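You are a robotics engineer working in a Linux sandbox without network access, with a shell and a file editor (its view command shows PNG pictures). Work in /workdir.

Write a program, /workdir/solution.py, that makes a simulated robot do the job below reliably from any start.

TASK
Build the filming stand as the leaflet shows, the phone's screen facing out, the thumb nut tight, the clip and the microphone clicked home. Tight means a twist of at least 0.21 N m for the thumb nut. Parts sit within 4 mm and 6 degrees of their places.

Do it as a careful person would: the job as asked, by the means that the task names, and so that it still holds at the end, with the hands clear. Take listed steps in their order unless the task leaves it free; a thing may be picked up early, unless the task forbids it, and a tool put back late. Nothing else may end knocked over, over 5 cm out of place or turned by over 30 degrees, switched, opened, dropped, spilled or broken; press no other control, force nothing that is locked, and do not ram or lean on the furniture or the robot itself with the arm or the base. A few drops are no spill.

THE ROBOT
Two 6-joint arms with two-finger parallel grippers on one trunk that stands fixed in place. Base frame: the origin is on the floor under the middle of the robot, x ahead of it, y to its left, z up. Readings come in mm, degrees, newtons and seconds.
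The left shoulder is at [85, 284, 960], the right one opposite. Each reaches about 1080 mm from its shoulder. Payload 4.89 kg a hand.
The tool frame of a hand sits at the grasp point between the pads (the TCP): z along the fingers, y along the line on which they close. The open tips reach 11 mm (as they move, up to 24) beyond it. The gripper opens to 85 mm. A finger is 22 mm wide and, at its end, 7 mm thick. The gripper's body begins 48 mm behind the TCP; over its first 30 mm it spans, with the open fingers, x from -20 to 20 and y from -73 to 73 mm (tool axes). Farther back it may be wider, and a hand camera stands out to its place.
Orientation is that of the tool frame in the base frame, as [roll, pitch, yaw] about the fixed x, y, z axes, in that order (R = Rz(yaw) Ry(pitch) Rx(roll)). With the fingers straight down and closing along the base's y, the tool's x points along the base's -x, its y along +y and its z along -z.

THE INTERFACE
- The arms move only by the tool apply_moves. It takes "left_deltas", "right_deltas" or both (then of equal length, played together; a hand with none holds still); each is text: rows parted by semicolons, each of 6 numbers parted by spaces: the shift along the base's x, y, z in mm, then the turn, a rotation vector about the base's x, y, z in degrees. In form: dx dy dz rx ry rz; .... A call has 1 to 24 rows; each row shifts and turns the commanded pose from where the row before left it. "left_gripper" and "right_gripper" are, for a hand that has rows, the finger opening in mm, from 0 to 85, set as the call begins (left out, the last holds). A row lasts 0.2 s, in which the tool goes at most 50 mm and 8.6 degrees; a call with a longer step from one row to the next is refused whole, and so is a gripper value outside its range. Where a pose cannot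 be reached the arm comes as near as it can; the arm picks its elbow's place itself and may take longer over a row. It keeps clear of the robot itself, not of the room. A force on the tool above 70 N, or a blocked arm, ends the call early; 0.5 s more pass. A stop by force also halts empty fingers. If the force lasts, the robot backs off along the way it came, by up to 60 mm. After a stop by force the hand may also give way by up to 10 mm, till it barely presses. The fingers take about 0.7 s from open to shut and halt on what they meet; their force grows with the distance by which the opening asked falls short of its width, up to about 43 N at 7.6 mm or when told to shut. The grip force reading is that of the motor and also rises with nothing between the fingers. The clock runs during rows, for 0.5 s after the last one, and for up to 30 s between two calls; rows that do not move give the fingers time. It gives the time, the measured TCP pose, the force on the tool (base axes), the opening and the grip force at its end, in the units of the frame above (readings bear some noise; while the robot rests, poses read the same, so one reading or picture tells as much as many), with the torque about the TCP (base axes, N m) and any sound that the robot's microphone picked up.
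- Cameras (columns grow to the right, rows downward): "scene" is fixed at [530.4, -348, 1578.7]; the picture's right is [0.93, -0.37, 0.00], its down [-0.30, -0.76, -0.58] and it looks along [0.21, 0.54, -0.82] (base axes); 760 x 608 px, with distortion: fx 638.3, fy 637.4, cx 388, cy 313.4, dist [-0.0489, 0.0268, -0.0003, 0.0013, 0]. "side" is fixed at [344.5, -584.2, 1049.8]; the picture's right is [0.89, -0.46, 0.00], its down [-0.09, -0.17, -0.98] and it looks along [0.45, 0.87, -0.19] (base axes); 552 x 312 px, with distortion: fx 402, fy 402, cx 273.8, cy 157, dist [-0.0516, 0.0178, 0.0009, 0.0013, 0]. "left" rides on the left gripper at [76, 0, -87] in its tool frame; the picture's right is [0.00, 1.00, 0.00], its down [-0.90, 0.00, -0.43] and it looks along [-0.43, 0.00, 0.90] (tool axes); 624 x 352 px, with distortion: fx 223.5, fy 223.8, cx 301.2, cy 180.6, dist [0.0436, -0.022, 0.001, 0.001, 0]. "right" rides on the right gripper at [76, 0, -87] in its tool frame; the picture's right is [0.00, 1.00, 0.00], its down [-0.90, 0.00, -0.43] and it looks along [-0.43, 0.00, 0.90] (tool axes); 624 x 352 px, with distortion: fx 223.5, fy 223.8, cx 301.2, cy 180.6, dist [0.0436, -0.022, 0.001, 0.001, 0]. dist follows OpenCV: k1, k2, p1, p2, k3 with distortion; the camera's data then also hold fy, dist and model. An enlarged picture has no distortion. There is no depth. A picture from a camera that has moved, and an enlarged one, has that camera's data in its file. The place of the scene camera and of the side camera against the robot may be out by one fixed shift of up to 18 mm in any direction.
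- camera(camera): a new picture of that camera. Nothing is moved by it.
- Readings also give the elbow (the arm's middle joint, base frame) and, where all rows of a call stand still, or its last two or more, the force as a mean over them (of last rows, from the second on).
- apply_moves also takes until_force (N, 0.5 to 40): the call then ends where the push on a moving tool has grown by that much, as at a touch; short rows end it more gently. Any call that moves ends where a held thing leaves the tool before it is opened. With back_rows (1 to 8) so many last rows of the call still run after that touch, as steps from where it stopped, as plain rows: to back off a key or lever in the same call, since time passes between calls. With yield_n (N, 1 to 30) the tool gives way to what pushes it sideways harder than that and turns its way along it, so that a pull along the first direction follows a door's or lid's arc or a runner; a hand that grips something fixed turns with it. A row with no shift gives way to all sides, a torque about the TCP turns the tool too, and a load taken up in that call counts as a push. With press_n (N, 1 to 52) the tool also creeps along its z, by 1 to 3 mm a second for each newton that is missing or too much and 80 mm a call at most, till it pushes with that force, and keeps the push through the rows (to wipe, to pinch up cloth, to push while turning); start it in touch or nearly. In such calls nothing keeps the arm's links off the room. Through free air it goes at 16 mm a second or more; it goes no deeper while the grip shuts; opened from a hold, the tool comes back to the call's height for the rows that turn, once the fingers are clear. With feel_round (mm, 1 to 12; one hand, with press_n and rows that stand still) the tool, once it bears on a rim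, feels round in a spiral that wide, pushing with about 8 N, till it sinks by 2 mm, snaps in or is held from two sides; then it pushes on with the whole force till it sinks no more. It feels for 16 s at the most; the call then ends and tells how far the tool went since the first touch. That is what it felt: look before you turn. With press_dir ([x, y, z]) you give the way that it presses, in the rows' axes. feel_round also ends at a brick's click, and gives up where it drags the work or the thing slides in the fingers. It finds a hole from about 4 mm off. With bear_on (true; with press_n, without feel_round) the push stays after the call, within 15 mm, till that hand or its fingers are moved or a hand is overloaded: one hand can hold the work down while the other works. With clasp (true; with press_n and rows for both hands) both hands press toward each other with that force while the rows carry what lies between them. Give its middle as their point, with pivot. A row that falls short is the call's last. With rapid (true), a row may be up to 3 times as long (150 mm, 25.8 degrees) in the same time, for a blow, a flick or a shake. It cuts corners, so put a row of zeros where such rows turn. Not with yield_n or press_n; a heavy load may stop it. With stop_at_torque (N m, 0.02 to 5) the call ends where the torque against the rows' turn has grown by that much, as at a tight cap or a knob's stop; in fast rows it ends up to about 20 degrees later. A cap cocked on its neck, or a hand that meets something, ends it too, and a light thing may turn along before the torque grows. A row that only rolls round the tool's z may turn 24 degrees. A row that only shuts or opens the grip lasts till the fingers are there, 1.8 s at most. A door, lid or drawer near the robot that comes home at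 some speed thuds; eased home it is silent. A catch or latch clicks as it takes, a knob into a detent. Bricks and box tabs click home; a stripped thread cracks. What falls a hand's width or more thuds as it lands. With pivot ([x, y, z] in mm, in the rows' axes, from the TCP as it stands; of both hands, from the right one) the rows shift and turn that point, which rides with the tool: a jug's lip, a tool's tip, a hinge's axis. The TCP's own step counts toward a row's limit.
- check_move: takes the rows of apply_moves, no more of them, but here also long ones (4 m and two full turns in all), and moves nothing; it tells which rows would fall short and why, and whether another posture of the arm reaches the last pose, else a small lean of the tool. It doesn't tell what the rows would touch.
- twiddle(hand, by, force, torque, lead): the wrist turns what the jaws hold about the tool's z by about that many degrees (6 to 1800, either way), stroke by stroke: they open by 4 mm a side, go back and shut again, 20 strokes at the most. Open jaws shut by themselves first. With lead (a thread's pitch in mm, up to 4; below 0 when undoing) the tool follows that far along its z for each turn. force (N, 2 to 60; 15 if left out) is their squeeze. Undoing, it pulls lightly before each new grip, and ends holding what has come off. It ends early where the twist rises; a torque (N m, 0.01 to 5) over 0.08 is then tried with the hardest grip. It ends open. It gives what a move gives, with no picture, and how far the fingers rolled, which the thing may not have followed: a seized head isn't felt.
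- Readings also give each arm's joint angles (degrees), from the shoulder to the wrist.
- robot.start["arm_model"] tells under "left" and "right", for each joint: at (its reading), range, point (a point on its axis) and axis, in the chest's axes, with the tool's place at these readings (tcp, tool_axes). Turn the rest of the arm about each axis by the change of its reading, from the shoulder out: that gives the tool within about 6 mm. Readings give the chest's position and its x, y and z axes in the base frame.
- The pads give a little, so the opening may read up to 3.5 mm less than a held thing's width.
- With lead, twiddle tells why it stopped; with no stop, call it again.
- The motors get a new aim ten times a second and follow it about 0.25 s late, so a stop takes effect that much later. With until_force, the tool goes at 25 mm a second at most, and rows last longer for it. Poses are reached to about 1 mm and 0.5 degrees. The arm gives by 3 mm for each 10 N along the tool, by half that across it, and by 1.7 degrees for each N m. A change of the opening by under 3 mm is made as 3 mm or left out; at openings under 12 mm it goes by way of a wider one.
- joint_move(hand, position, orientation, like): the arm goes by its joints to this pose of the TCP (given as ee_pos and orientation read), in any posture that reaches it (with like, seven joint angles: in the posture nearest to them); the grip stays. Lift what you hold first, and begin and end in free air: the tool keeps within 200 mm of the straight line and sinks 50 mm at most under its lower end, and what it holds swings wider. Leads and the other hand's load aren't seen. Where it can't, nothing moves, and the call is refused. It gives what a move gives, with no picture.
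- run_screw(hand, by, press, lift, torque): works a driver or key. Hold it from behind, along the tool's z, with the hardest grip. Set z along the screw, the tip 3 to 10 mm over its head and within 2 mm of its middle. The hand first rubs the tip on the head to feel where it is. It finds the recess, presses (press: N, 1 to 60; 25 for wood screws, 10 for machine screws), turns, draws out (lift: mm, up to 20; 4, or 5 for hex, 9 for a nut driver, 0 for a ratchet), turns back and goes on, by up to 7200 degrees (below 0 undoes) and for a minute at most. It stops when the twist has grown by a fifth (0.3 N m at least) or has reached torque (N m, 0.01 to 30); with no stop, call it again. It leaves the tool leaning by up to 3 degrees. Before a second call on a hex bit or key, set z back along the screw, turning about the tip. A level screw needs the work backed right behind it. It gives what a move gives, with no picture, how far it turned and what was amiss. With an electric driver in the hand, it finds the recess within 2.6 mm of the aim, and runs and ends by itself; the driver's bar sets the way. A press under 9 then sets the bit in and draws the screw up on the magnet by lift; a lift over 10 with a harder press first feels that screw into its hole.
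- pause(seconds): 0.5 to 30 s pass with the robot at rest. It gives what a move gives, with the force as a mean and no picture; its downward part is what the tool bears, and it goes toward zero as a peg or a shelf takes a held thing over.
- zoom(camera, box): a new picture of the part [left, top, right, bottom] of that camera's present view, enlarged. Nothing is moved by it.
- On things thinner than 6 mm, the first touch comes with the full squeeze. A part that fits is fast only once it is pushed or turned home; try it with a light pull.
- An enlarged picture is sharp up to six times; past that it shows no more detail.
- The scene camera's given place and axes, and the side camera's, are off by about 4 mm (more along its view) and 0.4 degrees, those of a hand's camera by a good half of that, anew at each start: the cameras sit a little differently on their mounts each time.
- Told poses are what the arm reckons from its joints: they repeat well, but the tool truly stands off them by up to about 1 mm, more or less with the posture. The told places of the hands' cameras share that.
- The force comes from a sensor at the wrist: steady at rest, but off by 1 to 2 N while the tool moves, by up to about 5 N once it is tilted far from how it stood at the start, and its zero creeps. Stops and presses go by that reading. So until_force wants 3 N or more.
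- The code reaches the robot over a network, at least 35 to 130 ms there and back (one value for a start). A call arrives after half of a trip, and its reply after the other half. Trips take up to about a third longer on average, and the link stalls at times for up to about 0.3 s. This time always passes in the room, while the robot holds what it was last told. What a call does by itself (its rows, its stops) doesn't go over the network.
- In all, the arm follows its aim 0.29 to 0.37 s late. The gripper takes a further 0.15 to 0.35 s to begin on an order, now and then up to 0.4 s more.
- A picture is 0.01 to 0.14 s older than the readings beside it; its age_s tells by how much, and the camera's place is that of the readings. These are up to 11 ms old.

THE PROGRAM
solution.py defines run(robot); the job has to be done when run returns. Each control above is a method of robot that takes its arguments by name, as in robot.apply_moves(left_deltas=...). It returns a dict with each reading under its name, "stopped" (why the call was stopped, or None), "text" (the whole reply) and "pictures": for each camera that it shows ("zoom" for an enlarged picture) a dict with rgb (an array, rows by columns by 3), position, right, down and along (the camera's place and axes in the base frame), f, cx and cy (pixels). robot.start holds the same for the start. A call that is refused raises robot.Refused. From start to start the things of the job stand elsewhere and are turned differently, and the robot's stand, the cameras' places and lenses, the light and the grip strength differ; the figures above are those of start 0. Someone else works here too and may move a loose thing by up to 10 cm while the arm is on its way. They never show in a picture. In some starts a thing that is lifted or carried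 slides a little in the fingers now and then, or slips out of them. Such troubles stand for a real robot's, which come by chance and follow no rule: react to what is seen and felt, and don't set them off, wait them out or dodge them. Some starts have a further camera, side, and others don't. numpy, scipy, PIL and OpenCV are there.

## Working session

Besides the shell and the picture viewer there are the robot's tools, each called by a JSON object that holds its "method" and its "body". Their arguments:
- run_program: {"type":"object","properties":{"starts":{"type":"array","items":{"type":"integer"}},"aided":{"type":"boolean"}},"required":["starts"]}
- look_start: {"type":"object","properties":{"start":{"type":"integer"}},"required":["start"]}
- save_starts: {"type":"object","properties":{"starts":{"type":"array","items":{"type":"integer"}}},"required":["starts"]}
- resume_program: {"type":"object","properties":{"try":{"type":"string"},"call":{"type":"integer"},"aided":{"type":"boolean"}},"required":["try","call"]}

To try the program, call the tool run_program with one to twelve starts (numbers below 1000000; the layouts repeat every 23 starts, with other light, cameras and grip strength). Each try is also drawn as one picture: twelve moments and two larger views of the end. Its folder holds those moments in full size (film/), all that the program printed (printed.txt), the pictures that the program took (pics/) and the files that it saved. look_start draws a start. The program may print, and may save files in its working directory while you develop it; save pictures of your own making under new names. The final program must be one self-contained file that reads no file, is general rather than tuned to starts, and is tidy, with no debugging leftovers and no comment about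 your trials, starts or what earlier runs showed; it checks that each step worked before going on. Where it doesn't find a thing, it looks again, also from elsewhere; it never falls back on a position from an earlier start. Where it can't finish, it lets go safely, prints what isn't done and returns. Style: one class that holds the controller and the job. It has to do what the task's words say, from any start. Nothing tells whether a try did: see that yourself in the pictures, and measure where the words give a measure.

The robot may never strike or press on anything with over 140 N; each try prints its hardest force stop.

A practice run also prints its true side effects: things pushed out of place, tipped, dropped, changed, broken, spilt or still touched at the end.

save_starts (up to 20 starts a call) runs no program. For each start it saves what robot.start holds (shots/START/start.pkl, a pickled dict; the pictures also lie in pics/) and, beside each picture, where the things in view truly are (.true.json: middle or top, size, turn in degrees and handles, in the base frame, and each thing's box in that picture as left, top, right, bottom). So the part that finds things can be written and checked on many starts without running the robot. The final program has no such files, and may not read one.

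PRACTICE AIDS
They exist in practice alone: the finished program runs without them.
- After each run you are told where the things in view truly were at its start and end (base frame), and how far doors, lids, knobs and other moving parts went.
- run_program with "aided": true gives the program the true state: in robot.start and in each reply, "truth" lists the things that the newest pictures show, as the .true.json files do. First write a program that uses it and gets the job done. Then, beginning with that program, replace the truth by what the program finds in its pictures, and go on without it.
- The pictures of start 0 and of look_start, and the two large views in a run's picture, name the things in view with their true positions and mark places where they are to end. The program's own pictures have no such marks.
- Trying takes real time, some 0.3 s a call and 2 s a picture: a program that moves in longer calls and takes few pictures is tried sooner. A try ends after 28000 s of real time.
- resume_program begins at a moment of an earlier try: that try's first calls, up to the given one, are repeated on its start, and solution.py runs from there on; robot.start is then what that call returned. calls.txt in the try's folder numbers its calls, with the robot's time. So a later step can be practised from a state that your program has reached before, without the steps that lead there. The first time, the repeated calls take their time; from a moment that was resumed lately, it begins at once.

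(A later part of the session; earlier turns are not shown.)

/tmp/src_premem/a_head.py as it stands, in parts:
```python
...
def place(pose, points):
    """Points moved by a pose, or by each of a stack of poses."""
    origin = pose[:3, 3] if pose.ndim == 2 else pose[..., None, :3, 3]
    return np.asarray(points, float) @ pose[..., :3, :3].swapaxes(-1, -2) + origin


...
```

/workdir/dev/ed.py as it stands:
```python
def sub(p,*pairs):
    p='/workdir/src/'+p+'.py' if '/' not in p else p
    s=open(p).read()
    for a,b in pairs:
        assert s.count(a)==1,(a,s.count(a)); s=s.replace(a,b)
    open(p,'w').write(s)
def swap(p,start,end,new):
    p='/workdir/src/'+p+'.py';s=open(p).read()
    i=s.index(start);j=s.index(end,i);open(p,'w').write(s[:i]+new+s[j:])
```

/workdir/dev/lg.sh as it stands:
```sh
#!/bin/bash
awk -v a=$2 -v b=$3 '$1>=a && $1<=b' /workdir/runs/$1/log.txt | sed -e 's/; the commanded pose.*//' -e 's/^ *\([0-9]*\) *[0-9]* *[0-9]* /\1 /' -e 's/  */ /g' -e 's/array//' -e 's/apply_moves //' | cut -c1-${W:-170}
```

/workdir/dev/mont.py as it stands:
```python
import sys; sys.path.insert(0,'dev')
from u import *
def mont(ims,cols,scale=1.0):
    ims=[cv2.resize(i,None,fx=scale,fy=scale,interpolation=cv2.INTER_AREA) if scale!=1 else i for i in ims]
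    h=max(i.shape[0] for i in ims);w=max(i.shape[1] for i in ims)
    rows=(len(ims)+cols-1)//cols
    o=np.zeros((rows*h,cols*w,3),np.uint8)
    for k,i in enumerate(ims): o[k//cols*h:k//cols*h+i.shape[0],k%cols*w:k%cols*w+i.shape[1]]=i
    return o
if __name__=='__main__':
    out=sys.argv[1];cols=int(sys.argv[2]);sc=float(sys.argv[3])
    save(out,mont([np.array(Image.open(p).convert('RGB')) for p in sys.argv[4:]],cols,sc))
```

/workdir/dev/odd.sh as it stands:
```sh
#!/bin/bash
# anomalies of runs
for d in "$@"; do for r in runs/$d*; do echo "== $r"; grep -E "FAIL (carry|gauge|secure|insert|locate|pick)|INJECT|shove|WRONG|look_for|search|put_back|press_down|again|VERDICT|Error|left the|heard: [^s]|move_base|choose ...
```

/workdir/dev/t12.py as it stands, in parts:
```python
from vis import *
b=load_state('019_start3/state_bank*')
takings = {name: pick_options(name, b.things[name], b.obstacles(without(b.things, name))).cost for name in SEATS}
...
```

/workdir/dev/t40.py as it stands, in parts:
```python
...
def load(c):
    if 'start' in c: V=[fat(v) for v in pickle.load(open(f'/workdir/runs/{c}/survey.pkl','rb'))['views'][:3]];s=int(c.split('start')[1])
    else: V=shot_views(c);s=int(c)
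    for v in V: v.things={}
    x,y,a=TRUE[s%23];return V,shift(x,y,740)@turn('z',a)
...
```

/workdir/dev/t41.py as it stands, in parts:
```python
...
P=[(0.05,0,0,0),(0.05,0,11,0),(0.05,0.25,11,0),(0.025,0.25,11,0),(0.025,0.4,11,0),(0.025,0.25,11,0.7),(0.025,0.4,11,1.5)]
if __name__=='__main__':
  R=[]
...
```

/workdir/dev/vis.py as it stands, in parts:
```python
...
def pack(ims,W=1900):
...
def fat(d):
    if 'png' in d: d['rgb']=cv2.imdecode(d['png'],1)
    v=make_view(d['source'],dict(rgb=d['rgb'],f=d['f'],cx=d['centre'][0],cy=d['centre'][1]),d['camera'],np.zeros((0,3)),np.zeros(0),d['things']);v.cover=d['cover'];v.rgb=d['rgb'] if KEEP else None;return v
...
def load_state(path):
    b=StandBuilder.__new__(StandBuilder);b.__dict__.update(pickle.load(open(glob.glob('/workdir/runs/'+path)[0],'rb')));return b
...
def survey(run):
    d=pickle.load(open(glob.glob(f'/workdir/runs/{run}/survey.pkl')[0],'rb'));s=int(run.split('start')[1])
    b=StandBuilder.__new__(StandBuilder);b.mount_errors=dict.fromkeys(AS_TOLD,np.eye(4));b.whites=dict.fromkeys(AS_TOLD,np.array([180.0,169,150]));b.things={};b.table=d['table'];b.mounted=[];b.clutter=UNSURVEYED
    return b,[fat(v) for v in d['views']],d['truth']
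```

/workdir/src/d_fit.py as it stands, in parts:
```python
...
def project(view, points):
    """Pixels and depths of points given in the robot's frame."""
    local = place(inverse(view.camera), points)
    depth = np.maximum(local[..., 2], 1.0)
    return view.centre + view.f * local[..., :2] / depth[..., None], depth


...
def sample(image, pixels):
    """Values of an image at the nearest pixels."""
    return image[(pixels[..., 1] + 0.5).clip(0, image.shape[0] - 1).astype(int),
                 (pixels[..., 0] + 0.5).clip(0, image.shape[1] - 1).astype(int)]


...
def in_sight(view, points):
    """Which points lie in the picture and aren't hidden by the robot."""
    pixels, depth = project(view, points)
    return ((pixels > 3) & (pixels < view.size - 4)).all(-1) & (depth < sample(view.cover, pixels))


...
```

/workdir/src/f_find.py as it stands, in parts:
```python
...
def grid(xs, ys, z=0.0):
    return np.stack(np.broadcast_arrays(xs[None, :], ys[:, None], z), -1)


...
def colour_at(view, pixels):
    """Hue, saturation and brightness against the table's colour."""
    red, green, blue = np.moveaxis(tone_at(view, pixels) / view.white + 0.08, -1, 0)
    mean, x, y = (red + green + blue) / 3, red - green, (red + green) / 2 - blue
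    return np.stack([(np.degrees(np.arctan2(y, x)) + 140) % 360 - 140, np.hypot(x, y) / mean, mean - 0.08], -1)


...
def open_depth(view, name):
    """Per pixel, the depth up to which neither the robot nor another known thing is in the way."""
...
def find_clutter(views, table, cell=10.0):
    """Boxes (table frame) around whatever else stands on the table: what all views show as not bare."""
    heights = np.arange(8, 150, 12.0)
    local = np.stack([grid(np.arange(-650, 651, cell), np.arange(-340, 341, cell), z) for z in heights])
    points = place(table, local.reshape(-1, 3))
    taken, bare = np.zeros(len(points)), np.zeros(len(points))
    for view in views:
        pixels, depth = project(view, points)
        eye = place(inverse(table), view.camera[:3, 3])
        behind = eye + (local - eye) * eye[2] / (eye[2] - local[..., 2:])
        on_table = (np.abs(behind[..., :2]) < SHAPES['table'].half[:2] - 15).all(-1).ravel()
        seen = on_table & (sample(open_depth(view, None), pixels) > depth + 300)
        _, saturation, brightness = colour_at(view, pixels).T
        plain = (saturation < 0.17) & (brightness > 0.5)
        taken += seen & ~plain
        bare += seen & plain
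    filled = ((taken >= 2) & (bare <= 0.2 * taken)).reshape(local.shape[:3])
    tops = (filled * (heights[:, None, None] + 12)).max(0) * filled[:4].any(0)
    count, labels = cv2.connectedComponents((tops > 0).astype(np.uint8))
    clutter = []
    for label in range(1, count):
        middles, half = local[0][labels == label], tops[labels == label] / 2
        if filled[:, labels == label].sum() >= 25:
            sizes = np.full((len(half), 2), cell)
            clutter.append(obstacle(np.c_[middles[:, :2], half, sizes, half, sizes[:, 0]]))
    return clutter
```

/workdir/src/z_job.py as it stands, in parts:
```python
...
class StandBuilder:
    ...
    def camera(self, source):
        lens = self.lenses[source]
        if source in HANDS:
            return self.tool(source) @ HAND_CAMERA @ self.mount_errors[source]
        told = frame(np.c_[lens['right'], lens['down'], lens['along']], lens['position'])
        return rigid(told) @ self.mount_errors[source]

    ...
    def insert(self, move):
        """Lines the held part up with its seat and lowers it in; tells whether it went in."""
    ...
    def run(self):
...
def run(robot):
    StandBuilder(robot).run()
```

```bash
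cd /workdir; dev/odd.sh 025_start{27,28,29,30,31,36,37,38,44}
```

```text
== runs/025_start27
  35  711   58  choose_site -> [2] 
  35  711   58 move_base [814.6 112.7 740. ] 
  35  711   58  carry <base left #12 [814.6 112.7]>
 126  924  221 carry <nut right #20 [747.3 -79. ]>
 148  968  259 carry <cradle right #13 [ 680.4 -156.9]>
 169 1013  295 carry <light left #58 [759.6 481.7]>
== runs/025_start28
  34  486   52  choose_site -> [2] 
  34  486   52 move_base [827.7  91.6 739.9] 
  34  486   52  carry <base left #12 [827.7  91.6]>
 129  705  193 carry <nut left #22 [705.4 153.4]>
 151  749  225 carry <cradle right #8 [650.4 246.8]>
 174  803  264 carry <battery right #25 [ 842.6 -163.5]>
 538 1723  924   press_down <mic left #30 seat>
 588 1810  989   >> follow stopped in row 2 (left hand): the held thing left the tool
 588 1810  989   FAIL insert <foam left #27 seat> -> False 
== runs/025_start29
 112  703  168 carry <clip right #70 [ 664.9 -167.9]>
 525 1736  902   >> follow stopped in row 9 (right hand): the held thing left the tool
 525 1736  905   FAIL insert <foam right #24 seat> -> False 
== runs/025_start30
 432 1644  796   >> grip stopped in row 4 (right hand): the held thing left the tool
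== runs/025_start31
  35  648   59  choose_site -> [2] 
  35  648   59 move_base [821.8 128.8 739.7] 
  35  648   59  carry <base left #11 [821.8 128.8]>
 138  867  237 carry <battery left #125 [949.2 359.8]>
 160  925  275 carry <mic left #9 [693.4 144.9]>
 333 1496  683   look_for mic [693.4 144.9 754.7]
 347 1520  692    search32 sightings mic 0.71 (array([688. , 144.7, 753.1]), '') None
 351 1536  706    search33 confirm mic 0.70 (array([688.4, 144.6, 753.6]), '') None
 351 1536  706   FAIL locate left -> False 
 351 1536  706   FAIL pick_up <clip left #24 seat> -> False 
 351 1536  706  FAIL carry -> False 
 500 1796  906  carry <mic right #33 [763.5 -20.3]>
 596 1948 1058   >> grip stopped in row 4 (left hand): the held thing left the tool
== runs/025_start36
  34  616   54  choose_site -> [2] 
  34  616   54 move_base [884.3  94.  739.9] 
  34  616   54  carry <base left #12 [884.3  94. ]>
 141  847  239 carry <nut right #28 [723.4 153.4]>
 171  907  292 carry <cradle right #12 [713.    6.7]>
 544 1899 1030   >> follow stopped in row 16 (left hand): the held thing left the tool
 544 1899 1033   FAIL insert <foam left #22 seat> -> False 
== runs/025_start37
  35  707   62  choose_site -> [2] 
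  35  707   62 move_base [771.   12.4 739.9] bank
  35  709   62  carry <bank right #24 [ 915.6 -201. ]>
  57  772  130  carry <base left #10 [771.   12.4]>
 147  954  266 carry <cradle right #49 [ 926.6 -169.4]>
 169  991  303 carry <clip right #73 [ 720.3 -122.7]>
 175 1002  313  fit15 clip lrs sup 0.20/327 [-12.5   8.4  -0.    0.   -0.   -7.9] RIVAL 
 177 1005  313  look_for clip [ 791.8 -118.2  740.1]
 191 1028  322   search16 sightings clip 0.63 (array([ 735.7, -113.8,  739.7]), '') None
 196 1045  332   search17 confirm clip 0.67 (array([ 735.6, -113.4,  739.9]), '') None
 196 1045  332  FAIL locate right -> False 
 196 1045  332  FAIL pick_up <clip right #73 [ 720.3 -122.7]> -> False 
 196 1045  332 FAIL carry -> False 
 196 1045  332 carry <clip right #25 [ 720.3 -122.7]>
 227 1106  376 carry <light left #9 [864.8 321.1]>
 251 1158  419 carry <battery left #19 [717.5 430.4]>
 277 1210  460 carry <battery left #29 [ 724.4 -244.2]>
 631 2065 1183   >> grip stopped in row 4 (left hand): the held thing left the tool
== runs/025_start38
  35  619   56  choose_site -> [2] 
  35  619   56 move_base [829.9 111.8 739.8] 
  35  619   56  carry <base left #12 [829.9 111.8]>
 129  826  210 carry <nut left #29 [818.3 374.6]>
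 149  869  243 carry <cradle right #49 [ 981.9 -422.8]>
 165  906  271   put_back <cradle right #49 [ 981.9 -422.8]>
 174  928  286 FAIL carry -> False 
 174  929  286 carry <cradle right #51 [1035.2 -322.1]>
 199  970  321   put_back <cradle right #51 [1035.2 -322.1]>
 208  992  337 FAIL carry -> False 
 208  992  337 carry <cradle right #49 [ 981.9 -422.8]>
 227 1028  364   put_back <cradle right #49 [ 981.9 -422.8]>
 236 1054  379 FAIL carry -> False 
 236 1055  379 carry <cradle right #48 [ 981.9 -422.8]>
 263 1114  425   put_back <cradle right #48 [ 981.9 -422.8]>
 274 1147  449 FAIL carry -> False 
 274 1148  449 carry <cradle right #51 [1035.2 -322.1]>
 295 1196  483   put_back <cradle right #51 [1035.2 -322.1]>
 304 1217  499 FAIL carry -> False 
 304 1218  499 carry <cradle right #49 [ 942.1 -126.4]>
 328 1261  532 carry <mic left #12 [943.  452.5]>
 713 2103 1256   >> follow stopped in row 12 (left hand): the held thing left the tool
 713 2103 1258   FAIL insert <foam left #26 seat> -> False 
== runs/025_start44
  35  690   54  choose_site -> [2] 
  35  690   54 move_base [865.7  78.8 739.7] 
  35  690   54  carry <base left #12 [865.7  78.8]>
 132  917  218 carry <nut left #24 [801.1 -57.4]>
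 163  982  269 carry <light left #14 [676.2 111.5]>
 227 1117  367   fit20 nut lrs sup 0.13/178 [-0.5 -0.4  0.   0.   0.  -1.2]  
 229 1119  367   look_for nut [800.8 -56.9 740. ]
 244 1145  382    search21 sightings nut 0.65 (array([870.4, -34.1, 740.1]), '') None
 249 1155  389    search22 confirm nut 0.57 (array([869. , -33.4, 740.8]), '') None
 249 1155  389   FAIL locate left -> False 
 249 1155  389   FAIL pick_up <nut left #24 seat> -> False 
 249 1155  389  FAIL carry -> False 
 249 1157  389  carry <nut right #24 [801.1 -57.4]>
```

```bash
cd /workdir; dev/lg.sh 025_start38 149 330 | head -80; dev/lg.sh 025_start28 505 560
```

```text
149 carry <cradle right #49 [ 981.9 -422.8]>
153 fit13 cradle rs sup 0.55/1301 [-0.3 0.7 0.1 0. 0. -0.1] 
155 check cradle old 0.68 new 0.69 merit 0.58 d 1
161 pick_up <cradle right #49 [ 981.9 -422.8]> -> True F [ 1.6 -0.7 -0.5] w 31.9/37
161 put_down <cradle right #49 [ 981.9 -422.8]> [ 981.9 -422.8 740. ]
163 fit14 cradle r sup 0.59/543 [ 1.5 0. 4.9 -0.3 3.4 -0.1] RIVAL 
165 >> follow stopped in row 5 (right hand): touch
165 FAIL put_down -> False 
165 give_up <cradle right #49 [ 981.9 -422.8]>
165 put_back <cradle right #49 [ 981.9 -422.8]>
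166 put_down <cradle right #49 [ 981.9 -422.8]> [1018.7 -107.4 740.2]
169 fit15 cradle rs sup 0.61/912 [ 0.3 -0. 0. -0.1 -0.3 -0.1] 
172 >> follow stopped in row 8 (right hand): touch
174 FAIL give_up -> False 
174 FAIL carry -> False 
174 carry <cradle right #51 [1035.2 -322.1]>
178 fit16 cradle rs sup 0.58/1334 [-0.2 -0.4 0.1 0. 0. -0.2] 
180 check cradle old 0.73 new 0.74 merit 0.65 d 1
189 pick_up <cradle right #51 [1035.2 -322.1]> -> True F [-0.3 0.6 -0.4] w 31.9/37
189 put_down <cradle right #51 [1035.2 -322.1]> [1035.2 -322.1 740. ]
191 fit17 cradle r sup 0.59/528 [-0.3 0. 3.5 0. 5.6 -0.1] RIVAL 
199 >> follow stopped in row 8 (right hand): touch
199 FAIL put_down -> False 
199 give_up <cradle right #51 [1035.2 -322.1]>
199 put_back <cradle right #51 [1035.2 -322.1]>
200 put_down <cradle right #51 [1035.2 -322.1]> [1019.1 -107.6 740.3]
203 fit18 cradle rs sup 0.60/1067 [ 2.5 -0. -0.3 -0.1 -2.9 -0.1] 
206 >> follow stopped in row 9 (right hand): touch
208 FAIL give_up -> False 
208 FAIL carry -> False 
208 carry <cradle right #49 [ 981.9 -422.8]>
212 fit19 cradle rs sup 0.57/1324 [ 0.1 -1.1 0.1 0. 0. -0.2] 
214 check cradle old 0.68 new 0.68 merit 0.58 d 1
223 pick_up <cradle right #49 [ 981.9 -422.8]> -> True F [ 0.8 0.4 -1.2] w 31.9/37
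223 put_down <cradle right #49 [ 981.9 -422.8]> [ 981.9 -422.8 740. ]
225 fit20 cradle r sup 0.61/537 [-0.6 0. -0.7 0.1 0.6 -0.1] 
227 >> follow stopped in row 5 (right hand): touch
227 FAIL put_down -> False 
227 give_up <cradle right #49 [ 981.9 -422.8]>
227 put_back <cradle right #49 [ 981.9 -422.8]>
228 put_down <cradle right #49 [ 981.9 -422.8]> [1020.2 -107.6 740.4]
231 fit21 cradle rs sup 0.60/976 [ 1.4 -0. 2.4 -0.4 0.1 -0.3] 
234 >> follow stopped in row 9 (right hand): touch
236 FAIL give_up -> False 
236 FAIL carry -> False 
236 carry <cradle right #48 [ 981.9 -422.8]>
241 fit22 cradle rs sup 0.58/1288 [-0. -0.8 0. 0. 0. -0. ] 
243 check cradle old 0.67 new 0.69 merit 0.55 d 1
252 pick_up <cradle right #48 [ 981.9 -422.8]> -> True F [-0.1 0. -0.7] w 31.9/37
252 put_down <cradle right #48 [ 981.9 -422.8]> [ 981.9 -422.8 740. ]
256 fit23 cradle r sup 0.70/496 [ 0.2 0. -0.6 0.2 -0.1 -0.1] 
263 >> follow stopped in row 5 (right hand): touch
263 FAIL put_down -> False 
263 give_up <cradle right #48 [ 981.9 -422.8]>
263 put_back <cradle right #48 [ 981.9 -422.8]>
264 put_down <cradle right #48 [ 981.9 -422.8]> [1021. -107.7 740.4]
269 fit24 cradle rs sup 0.67/941 [ 0.1 0. -0.1 0. -0. -0. ] 
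272 >> follow stopped in row 9 (right hand): touch
274 FAIL give_up -> False 
274 FAIL carry -> False 
274 carry <cradle right #51 [1035.2 -322.1]>
279 fit25 cradle rs sup 0.57/1333 [ 0.2 -0.2 0.1 0. 0. -0.1] 
281 check cradle old 0.73 new 0.73 merit 0.64 d 1
285 pick_up <cradle right #51 [1035.2 -322.1]> -> True F [-0.3 -0.1 -0.3] w 31.9/37
285 put_down <cradle right #51 [1035.2 -322.1]> [1035.2 -322.1 740. ]
287 fit26 cradle r sup 0.58/528 [-0.9 0. -0.2 0.1 0.8 0.3] 
295 >> follow stopped in row 8 (right hand): touch
295 FAIL put_down -> False 
295 give_up <cradle right #51 [1035.2 -322.1]>
295 put_back <cradle right #51 [1035.2 -322.1]>
296 put_down <cradle right #51 [1035.2 -322.1]> [1021.2 -107.6 740.5]
299 fit27 cradle rs sup 0.59/1069 [ 0.5 0. 0. -0. -0.9 -0.1] 
302 >> follow stopped in row 8 (right hand): touch
304 FAIL give_up -> False 
304 FAIL carry -> False 
304 carry <cradle right #49 [ 942.1 -126.4]>
308 fit28 cradle rs sup 0.58/1307 [ 0.3 -0.7 0.1 0. 0. -0.1] 
310 check cradle old 0.67 new 0.68 merit 0.59 d 1
315 pick_up <cradle right #49 [ 942.1 -126.4]> -> True F [ 1.6 0.6 -0.1] w 31.9/36
315 put_down <cradle right #49 [ 942.1 -126.4]> [ 942.1 -126.4 740. ]
508 fit50 mic lrs sup 0.61/380 [-0.4 0.1 0.6 -0.1 -0.1 0. ] 
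508 fit50 bar lrs sup 0.75/294 [-0. -0.7 0.2 0.5 0. -0.2] 
513 fit51 mic lrs sup 0.64/425 [-0.1 0.1 0.1 -0. 0.1 0.1] 
513 fit51 bar lrsl sup 0.77/347 [-0.1 -0.1 0.2 0.2 0.1 0.1] 
519 lower -> 0.36 F [1. 0.8 5.8] w 18.0/51
529 ease [ 0.1 1.7 25.8] h -5.0
532 ease [0.3 0.4 4.1] h -2.7
538 fit52 mic lrs sup 0.63/662 [-0.2 -1.9 1.5 0.1 -0.8 3. ] RIVAL 
538 fit52 bar lrs sup 0.79/305 [-1.3 1. 0.2 -0.3 0.3 0.8] 
538 offset mic -> [ 0.2 -0.3 1.4 0.3 -0.4 2.2] 
538 press_down <mic left #30 seat>
553 >> nudge heard: snap
553 ease [ 3.2 3.1 33.6] 
559 fit53 mic rs sup 0.67/445 [ 0.2 -1.1 0.5 0. -0.7 0.9] 
559 fit53 bar rs sup 0.84/200 [-0.8 0.8 0.1 -0.3 0.3 0.8] 
559 offset mic -> [ 0.6 -0. 0.5 0.2 -0.3 0.1] 
559 bring foam
559 carry <foam left #27 seat>
```

```bash
cd /workdir; dev/lg.sh 025_start40 425 480; ls runs/025_start40 runs/025_start40/film; cat runs/025_start40/printed.txt
```

```text
430 fit38 clip lrs sup 0.82/463 [-0.1 -0.3 0.7 -0. -0.2 -0.1] 
430 fit38 cradle lrs sup 0.64/391 [-0.2 -0.2 -0. 0.4 0. -0.6] 
430 offset clip -> [ 0.1 -0.2 0.7 -0.3 -0.2 0.4] 
430 bring light
430 carry <light left #67 seat>
435 fit39 light lrs sup 0.59/1422 [-0.3 -0.8 -0. -0. 0. -0.4] 
437 check light old 0.68 new 0.67 merit 0.56 d 1
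446 pick_up <light left #67 seat> -> True F [0.4 2.2 0.6] w 72.0/45
447 >> follow heard: thud, thud | stopped in row 19 (left hand): the held thing left the tool
447 FAIL travel left -> False 
448 FAIL travel left -> False 
448 FAIL reach left -> False 
448 FAIL come_over <light left #67 seat> -> False 
448 FAIL put_on <light left #67 seat> -> False 
448 give_up <light left #67 seat>
451 FAIL give_up -> False 
451 look_for light [ 956.9 245.5 1195.6]
465 search40 sightings light 0.61 (([973.8, 29.8, 777.7]), '') None
470 search41 confirm light 0.54 (([974. , 29.3, 777.9]), '') None
470 FAIL carry -> False 
470 make_room light
470 FAIL make_room -> False 
470 shove light
runs/025_start40:
calls.txt
film
film.png
fit001.jpg
fit001.pkl
fit002.jpg
fit002.pkl
fit003.jpg
fit003.pkl
fit004.jpg
fit004.pkl
fit005.jpg
fit005.pkl
fit006.jpg
fit006.pkl
fit007.jpg
fit007.pkl
fit008.jpg
fit008.pkl
fit009.jpg
fit009.pkl
fit010.jpg
fit010.pkl
fit011.jpg
fit011.pkl
fit012.jpg
fit012.pkl
fit013.jpg
fit013.pkl
fit016.jpg
fit016.pkl
fit017.jpg
fit017.pkl
fit018.jpg
fit018.pkl
fit019.jpg
fit019.pkl
fit020.jpg
fit020.pkl
fit021.jpg
fit021.pkl
fit022.jpg
fit022.pkl
fit023.jpg
fit023.pkl
fit024.jpg
fit024.pkl
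fit025.jpg
fit025.pkl
fit026.jpg
fit026.pkl
fit027.jpg
fit027.pkl
fit028.jpg
fit028.pkl
fit029.jpg
fit029.pkl
fit030.jpg
fit030.pkl
fit031.jpg
fit031.pkl
fit032.jpg
fit032.pkl
fit033.jpg
fit033.pkl
fit034.jpg
fit034.pkl
fit035.jpg
fit035.pkl
fit036.jpg
fit036.pkl
fit037.jpg
fit037.pkl
fit038.jpg
fit038.pkl
fit039.jpg
fit039.pkl
log.txt
pics
printed.txt
search014.pkl
search015.pkl
search040.pkl
search041.pkl
solution.py
state_bank_63.pkl
state_bar_225.pkl
state_clip_381.pkl
state_cradle_311.pkl
state_light_430.pkl
state_nut_259.pkl
state_phone_348.pkl
state_pole_102.pkl
survey.pkl

runs/025_start40/film:
00_0s.png
01_71s.png
02_93s.png
03_123s.png
04_154s.png
05_193s.png
06_260s.png
07_327s.png
08_407s.png
09_596s.png
10_747s.png
11_911s.png
Stopped: the light is out of reach. Not mounted: light, battery, filter, mic, foam
mounted 7 calls 472 real 1948 cpu 334
```

```bash
cd /workdir; python - <<'EOF'
import cv2,numpy as np
a=[cv2.imread(f'runs/025_start38/fit0{i}.jpg') for i in (14,17)]
b=cv2.imread('runs/025_start38/pics/000_scene.png') if __import__('os').path.exists('runs/025_start38/pics/000_scene.png') else None
print([x.shape for x in a], None if b is None else b.shape)
import glob
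f=sorted(glob.glob('runs/025_start38/film/*'));print(f)
b=cv2.imread(f[0]);print(b.shape)
W=max(b.shape[1],a[0].shape[1]+a[1].shape[1]);o=np.zeros((b.shape[0]+352,W,3),np.uint8);o[:b.shape[0],:b.shape[1]]=b;h=np.hstack(a);o[b.shape[0]:,:h.shape[1]]=h
cv2.imwrite('dev/o.png',o)
EOF
```

```text
[(352, 624, 3), (352, 624, 3)] (608, 760, 3)
['runs/025_start38/film/00_0s.png', 'runs/025_start38/film/01_84s.png', 'runs/025_start38/film/02_111s.png', 'runs/025_start38/film/03_156s.png', 'runs/025_start38/film/04_220s.png', 'runs/025_start38/film/05_277s.png', 'runs/025_start38/film/06_387s.png', 'runs/025_start38/film/07_481s.png', 'runs/025_start38/film/08_720s.png', 'runs/025_start38/film/09_1025s.png', 'runs/025_start38/film/10_1140s.png', 'runs/025_start38/film/11_1277s.png']
(400, 640, 3)
```

View /workdir/dev/o.png

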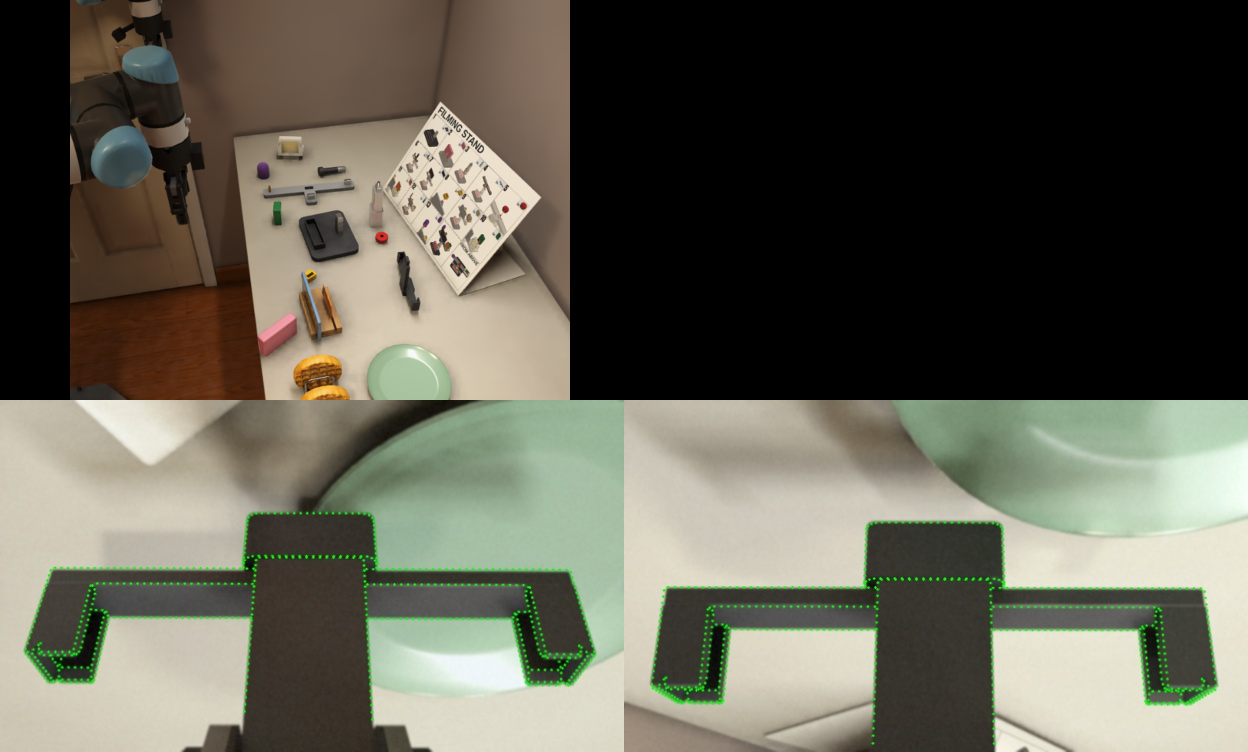

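```bash
cd /workdir/dev; cat t37.py; cat > t43.py <<'EOF'
# top view with clutter of runs
from vis import *
def top(run,clutter=None,cell=3.0):
    d=pickle.load(open(f'/workdir/runs/{run}/survey.pkl','rb'));V=[fat(v) for v in d['views']]
    b=load_state(f'{run}/state_bank_*.pkl');T=b.table
    L=grid(np.arange(-690,690,cell),np.arange(370,-370,-cell));P=place(T,L.reshape(-1,3)).reshape(L.shape)
    ims=[];
    for v in V:
        s=in_sight(v,P)&(sample(v.cover,project(v,P)[0])>project(v,P)[1]);ims.append(np.where(s[...,None],sample(v.rgb,project(v,P)[0]),np.nan))
    with np.errstate(all='ignore'):
        import warnings;warnings.simplefilter('ignore');im=np.nan_to_num(np.nanmedian(ims,0)).astype(np.uint8)
    im=np.ascontiguousarray(im)
    for c in (b.clutter if clutter is None else clutter):
        m=np.zeros(im.shape[:2],np.uint8)
        for x,y in c.boxes[:,:2]: cv2.rectangle(m,(int((x-10+690)/cell),int((370-y-10)/cell)),(int((x+10+690)/cell),int((370-y+10)/cell)),1,-1)
        cv2.drawContours(im,cv2.findContours(m,cv2.RETR_LIST,1)[0],-1,(255,0,0),1)
    cv2.putText(im,run[4:]+' L%d'%(int(run.split('start')[1])%23),(5,15),0,0.5,(0,0,255),1)
    return im
if __name__=='__main__':
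    R=[r.split('/')[-2] for r in sorted(glob.glob('/workdir/runs/02[2-5]*/survey.pkl')) if glob.glob(r[:-10]+'state_bank*')];seen={}
    for r in R: seen[int(r.split('start')[1])%23]=r
    R=[seen[k] for k in sorted(seen)];print(R)
    cv2.imwrite('o.png',pack([top(r) for r in R],1900)[...,::-1])
EOF
OMP_NUM_THREADS=1 python t43.py
```

```text
# take_stock on surveys: scores, and poses against the run's own log of truth if there is any
from vis import *
import json
_s=StandBuilder.search
def s(self,name,*a,**k):
    r=_s(self,name,*a,**k);S.setdefault(name,[]).append(r[1]);return r
StandBuilder.search=s
for run in sys.argv[1:]:
    b,V,T=survey(run);S={};t=time.time();b.take_stock(V);n=int(run.split('start')[1])%23
    try: old=pickle.load(open(f'w2_{n}.pkl','rb'))['things']
    except: old=load_state(run+'/state_bank_*').things
    o=[]
    for n in SEARCH_ORDER[1:]:
        e=np.linalg.norm(place(b.things[n]-old[n],SHAPES[n].middle)) if n in b.things else -1
        if e>2 or e<0 or S[n][-1]<0.53: o.append('%s %s e%.0f'%(n,'>'.join('%.2f'%x for x in S[n]),e))
    print(run,'%.0fs'%(time.time()-t),'mean %.3f'%np.mean([v[-1] for v in S.values()]),'; '.join(o),flush=True)
['022_start23', '022_start24', '022_start25', '022_start26', '025_start27', '025_start28', '025_start29', '025_start30', '025_start31', '022_start33', '025_start35', '025_start36', '025_start37', '025_start38', '024_start39', '025_start40', '024_start18', '024_start19', '024_start20', '025_start44', '024_start22']
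```

View /workdir/dev/o.png

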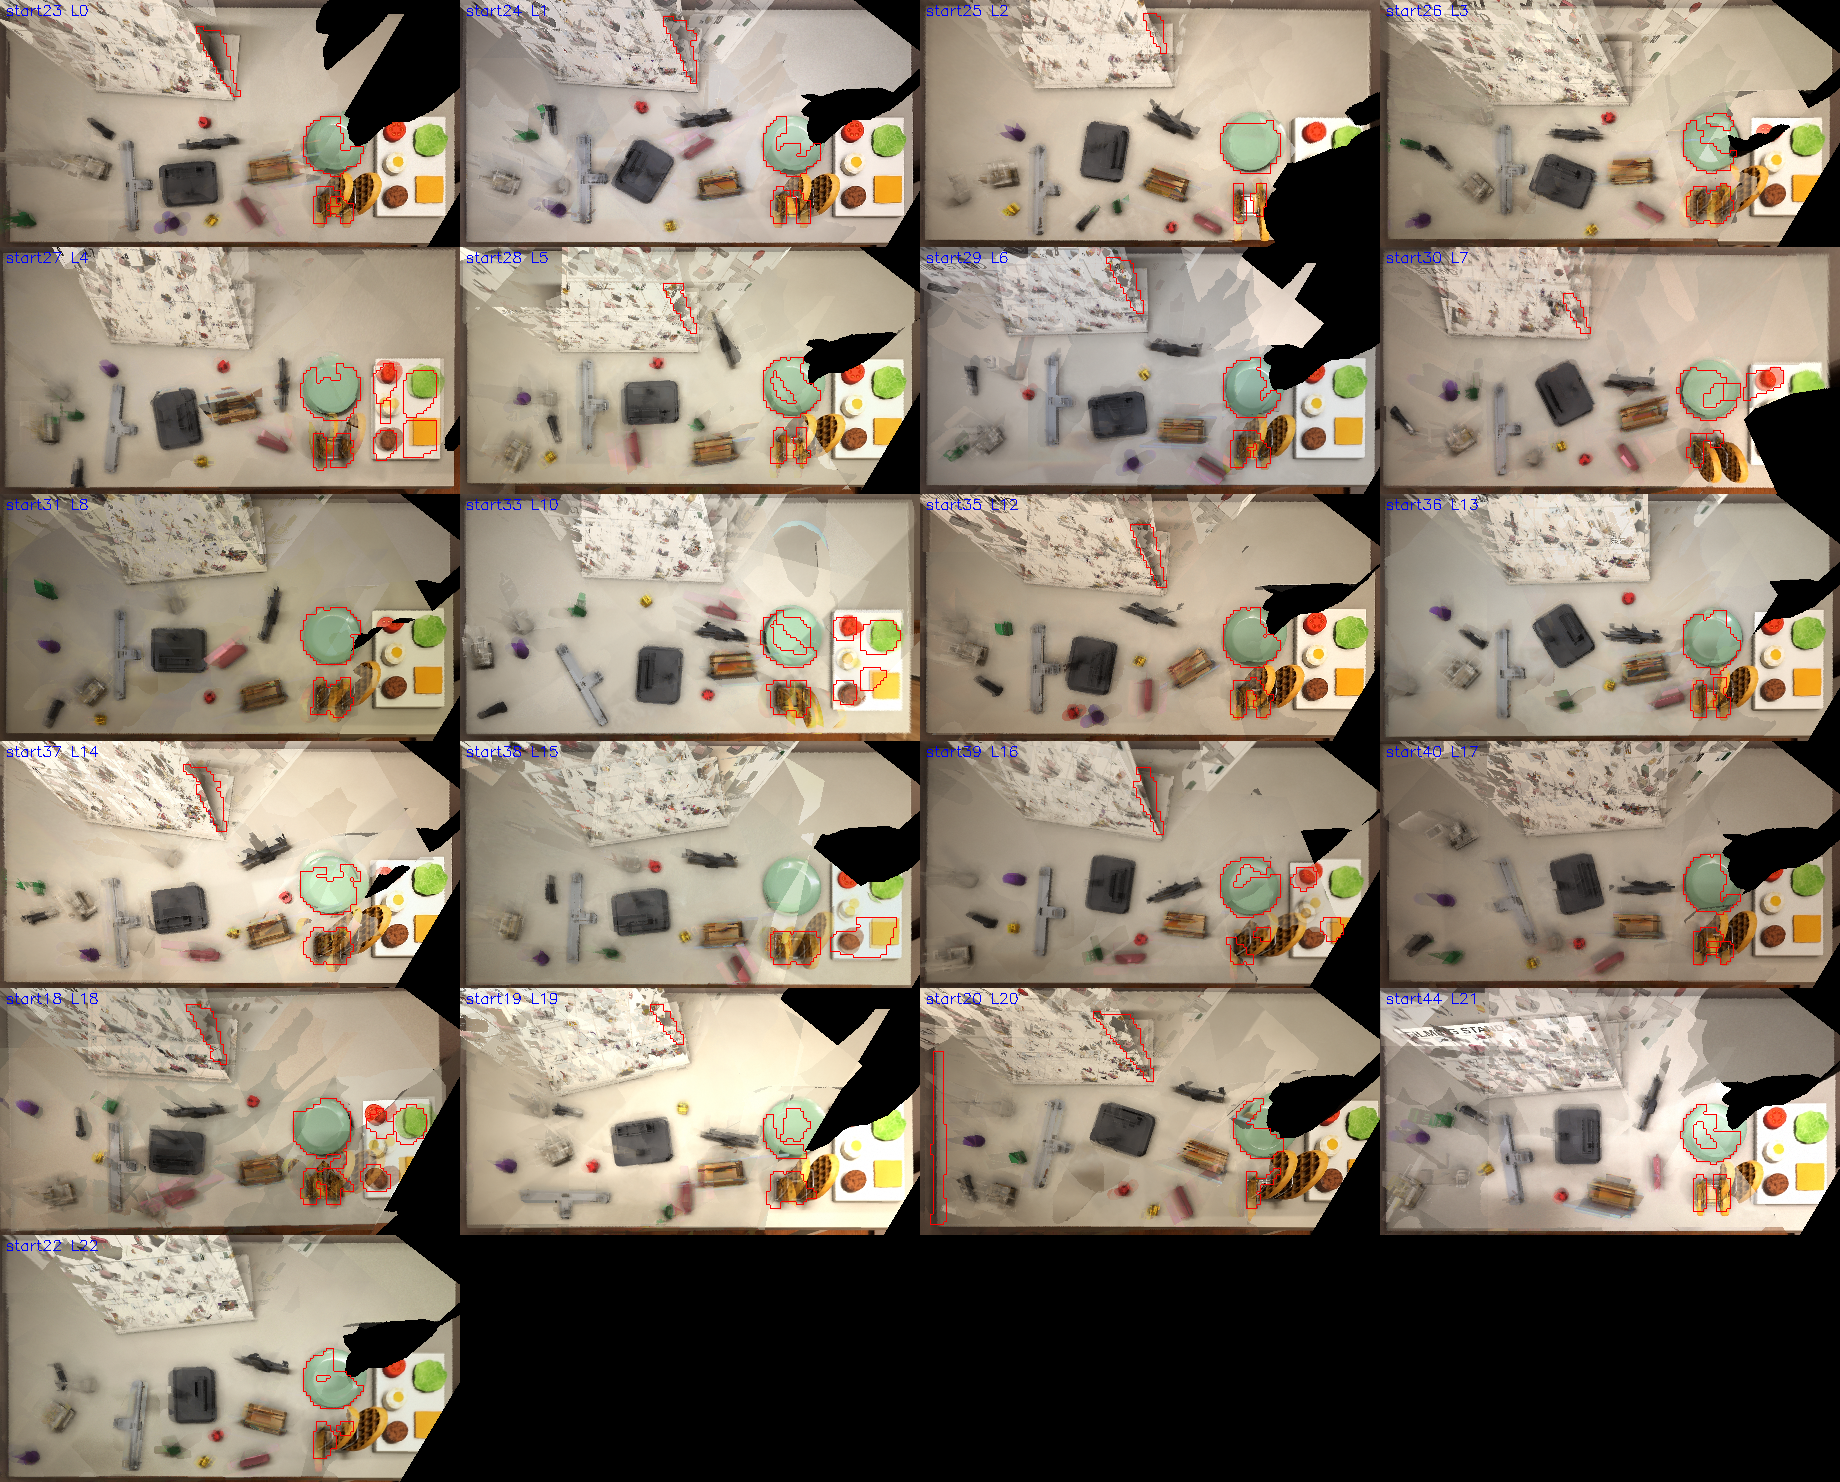

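```bash
cd /workdir/dev; cat > t44.py <<'EOF'
from vis import *
def views_of(run):
    d=pickle.load(open(f'/workdir/runs/{run}/survey.pkl','rb'));V=[fat(v) for v in d['views']]
    b=load_state(f'{run}/state_bank_*.pkl')
    for v in V: v.white=b.whites[v.source];v.things=b.things
    return b,V
if __name__=='__main__':
  for run in sys.argv[1:]:
    b,V=views_of(run);print(run)
    for v in V:
        o=[]
        for L in (grid(np.arange(260,350,5.),np.arange(-100,0,5.),8),grid(np.arange(-640,200,7.),np.arange(-340,100,7.),0)):
            P=place(b.table,L.reshape(-1,3));px,dep=project(v,P);s=in_sight(v,P)&(sample(open_depth(v,None),px)>dep+300)
            if s.sum()>10:
                c=colour_at(v,px[s]);gr=c[:,1]*np.cos(np.radians(c[:,0]-165))
                o.append('n%4d hue %4.0f sat %s br %.2f green %s'%(s.sum(),np.median(c[:,0]),np.percentile(c[:,1],(10,50,90,97)),np.median(c[:,2]),np.percentile(gr,(10,50,97))))
            else: o.append('-')
        print(' ',v.source[0],' | '.join(o))
EOF
OMP_NUM_THREADS=1 python t44.py 025_start38 025_start37 024_start19 025_start29
```

```text
025_start38
  s n 345 hue -125 sat [0.09 0.09 0.1  0.14] br 1.05 green [0.02 0.03 0.05] | n5635 hue   45 sat [0.02 0.06 0.14 0.14] br 1.00 green [-0.03  0.    0.03]
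  l n 158 hue  183 sat [0.19 0.19 0.2  0.21] br 1.09 green [0.18 0.18 0.2 ] | n3466 hue   33 sat [0.01 0.02 0.06 0.07] br 1.03 green [-0.02 -0.01 -0.  ]
  r n  47 hue  190 sat [0.22 0.22 0.23 0.23] br 1.03 green [0.19 0.2  0.21] | n4057 hue  -77 sat [0.01 0.03 0.05 0.11] br 1.00 green [-0.02 -0.01  0.01]
  l - | n4733 hue   11 sat [0.01 0.02 0.07 0.09] br 1.07 green [-0.03 -0.01 -0.  ]
  l - | n5008 hue    8 sat [0.01 0.02 0.06 0.08] br 0.98 green [-0.02 -0.01  0.  ]
  r n  86 hue  196 sat [0.15 0.2  0.21 0.21] br 1.07 green [0.09 0.17 0.18] | n4705 hue  -72 sat [0.01 0.03 0.05 0.1 ] br 0.99 green [-0.02 -0.01  0.  ]
  r n 360 hue  194 sat [0.16 0.2  0.2  0.21] br 1.08 green [0.14 0.17 0.18] | n4887 hue  -86 sat [0.01 0.03 0.06 0.1 ] br 0.99 green [-0.02 -0.01  0.01]
025_start37
  s n 168 hue  188 sat [0.19 0.2  0.2  0.2 ] br 1.02 green [0.18 0.18 0.19] | n5494 hue   15 sat [0.01 0.02 0.07 0.11] br 1.01 green [-0.01 -0.    0.01]
  l n 276 hue  185 sat [0.19 0.2  0.2  0.24] br 1.05 green [0.17 0.19 0.19] | n2963 hue   34 sat [0.01 0.02 0.05 0.14] br 1.05 green [-0.02 -0.02  0.  ]
  r - | n3865 hue -104 sat [0.01 0.03 0.08 0.11] br 1.03 green [-0.01  0.    0.01]
  l - | n4909 hue   18 sat [0.01 0.03 0.07 0.09] br 0.99 green [-0.02 -0.01  0.  ]
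  l - | n3523 hue   40 sat [0.01 0.03 0.07 0.1 ] br 0.90 green [-0.02 -0.02  0.  ]
  r n 360 hue  197 sat [0.19 0.2  0.21 0.21] br 1.13 green [0.13 0.17 0.18] | n4951 hue -108 sat [0.01 0.03 0.08 0.11] br 0.99 green [-0.01  0.    0.02]
  r n 266 hue -118 sat [0.16 0.17 0.2  0.21] br 1.25 green [0.02 0.05 0.19] | n5224 hue -103 sat [0.01 0.03 0.1  0.12] br 1.00 green [-0.01  0.    0.04]
024_start19
  s n 103 hue  196 sat [0.16 0.17 0.17 0.17] br 1.10 green [0.12 0.14 0.15] | n5763 hue   70 sat [0.01 0.02 0.05 0.13] br 0.98 green [-0.01  0.    0.02]
  l n 351 hue  185 sat [0.21 0.21 0.22 0.22] br 1.01 green [0.2  0.2  0.21] | n4297 hue   83 sat [0.   0.01 0.04 0.08] br 0.96 green [-0.    0.    0.01]
  r - | n4372 hue   62 sat [0.01 0.03 0.07 0.09] br 1.00 green [-0.01 -0.    0.05]
  l - | n4926 hue   74 sat [0.01 0.03 0.08 0.1 ] br 1.00 green [-0.01  0.    0.06]
  l - | n4960 hue   77 sat [0.01 0.03 0.08 0.1 ] br 1.00 green [-0.    0.    0.06]
  r n  79 hue  211 sat [0.13 0.14 0.15 0.18] br 1.11 green [0.02 0.09 0.16] | n4767 hue   57 sat [0.01 0.03 0.12 0.15] br 0.99 green [-0.01 -0.    0.04]
  r n 313 hue  189 sat [0.17 0.18 0.19 0.2 ] br 0.96 green [0.16 0.17 0.18] | n3776 hue   57 sat [0.01 0.03 0.08 0.1 ] br 1.03 green [-0.01 -0.    0.04]
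025_start29
  s - | n5954 hue   76 sat [0.01 0.01 0.04 0.12] br 1.03 green [-0.01  0.    0.01]
  l n  42 hue  187 sat [0.22 0.22 0.22 0.23] br 1.05 green [0.2  0.2  0.21] | n4501 hue   39 sat [0.   0.01 0.04 0.05] br 1.04 green [-0.01 -0.01  0.  ]
  r - | n4843 hue   16 sat [0.01 0.01 0.05 0.1 ] br 1.05 green [-0.02 -0.01  0.  ]
  l - | n4940 hue   41 sat [0.01 0.02 0.05 0.05] br 0.96 green [-0.02 -0.01  0.01]
  l - | n4340 hue   44 sat [0.01 0.02 0.05 0.08] br 0.89 green [-0.02 -0.01  0.  ]
  r n 360 hue  194 sat [0.18 0.19 0.2  0.21] br 1.13 green [0.15 0.16 0.19] | n5436 hue   41 sat [0.01 0.02 0.06 0.09] br 0.94 green [-0.02 -0.01 -0.  ]
  r n 299 hue  191 sat [0.2  0.2  0.21 0.22] br 1.00 green [0.18 0.18 0.2 ] | n3826 hue   21 sat [0.01 0.01 0.07 0.09] br 0.98 green [-0.03 -0.01 -0.  ]
```

```bash
cd /workdir; cat > /tmp/e2.py <<'EOF'
import sys; sys.path.insert(0,'/workdir/dev')
from ed import *
sub('f_find',("plain = (saturation < 0.17) & (brightness > 0.5)","plain = (saturation < 0.15) & (brightness > 0.5)"),
("""    filled = ((taken >= 2) & (bare <= 0.2 * taken)).reshape(local.shape[:3])
""","""    taken, bare = taken.reshape(local.shape[:3]), bare.reshape(local.shape[:3])
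    filled = (taken >= 2) & (bare <= 0.2 * taken)
    # Glare can make a flat thing look bare from one side.
    filled[0] = cv2.morphologyEx((taken[0] > 1.5 * bare[0]).astype(np.uint8), cv2.MORPH_OPEN, np.ones((4, 4))) | filled[0]
"""),
)
EOF
python /tmp/e2.py; cd dev; cat > t45.py <<'EOF'
from t43 import *
from t44 import views_of
R=[r.split('/')[-2] for r in sorted(glob.glob('/workdir/runs/02[2-5]*/survey.pkl')) if glob.glob(r[:-10]+'state_bank*')];seen={}
for r in R: seen[int(r.split('start')[1])%23]=r
R=[seen[k] for k in sorted(seen)];ims=[]
for r in R:
    b,V=views_of(r)
    try: old=pickle.load(open(f'w2_{int(r.split("start")[1])%23}.pkl','rb'))['things']
    except: old=None
    for v in V:
        v.camera=v.camera@b.mount_errors[v.source]
        if old: v.things=old
    ims.append(top(r,find_clutter(V,b.table)))
cv2.imwrite('o.png',pack(ims,1900)[...,::-1])
EOF
OMP_NUM_THREADS=1 python t45.py
```

```text
(no output)
```

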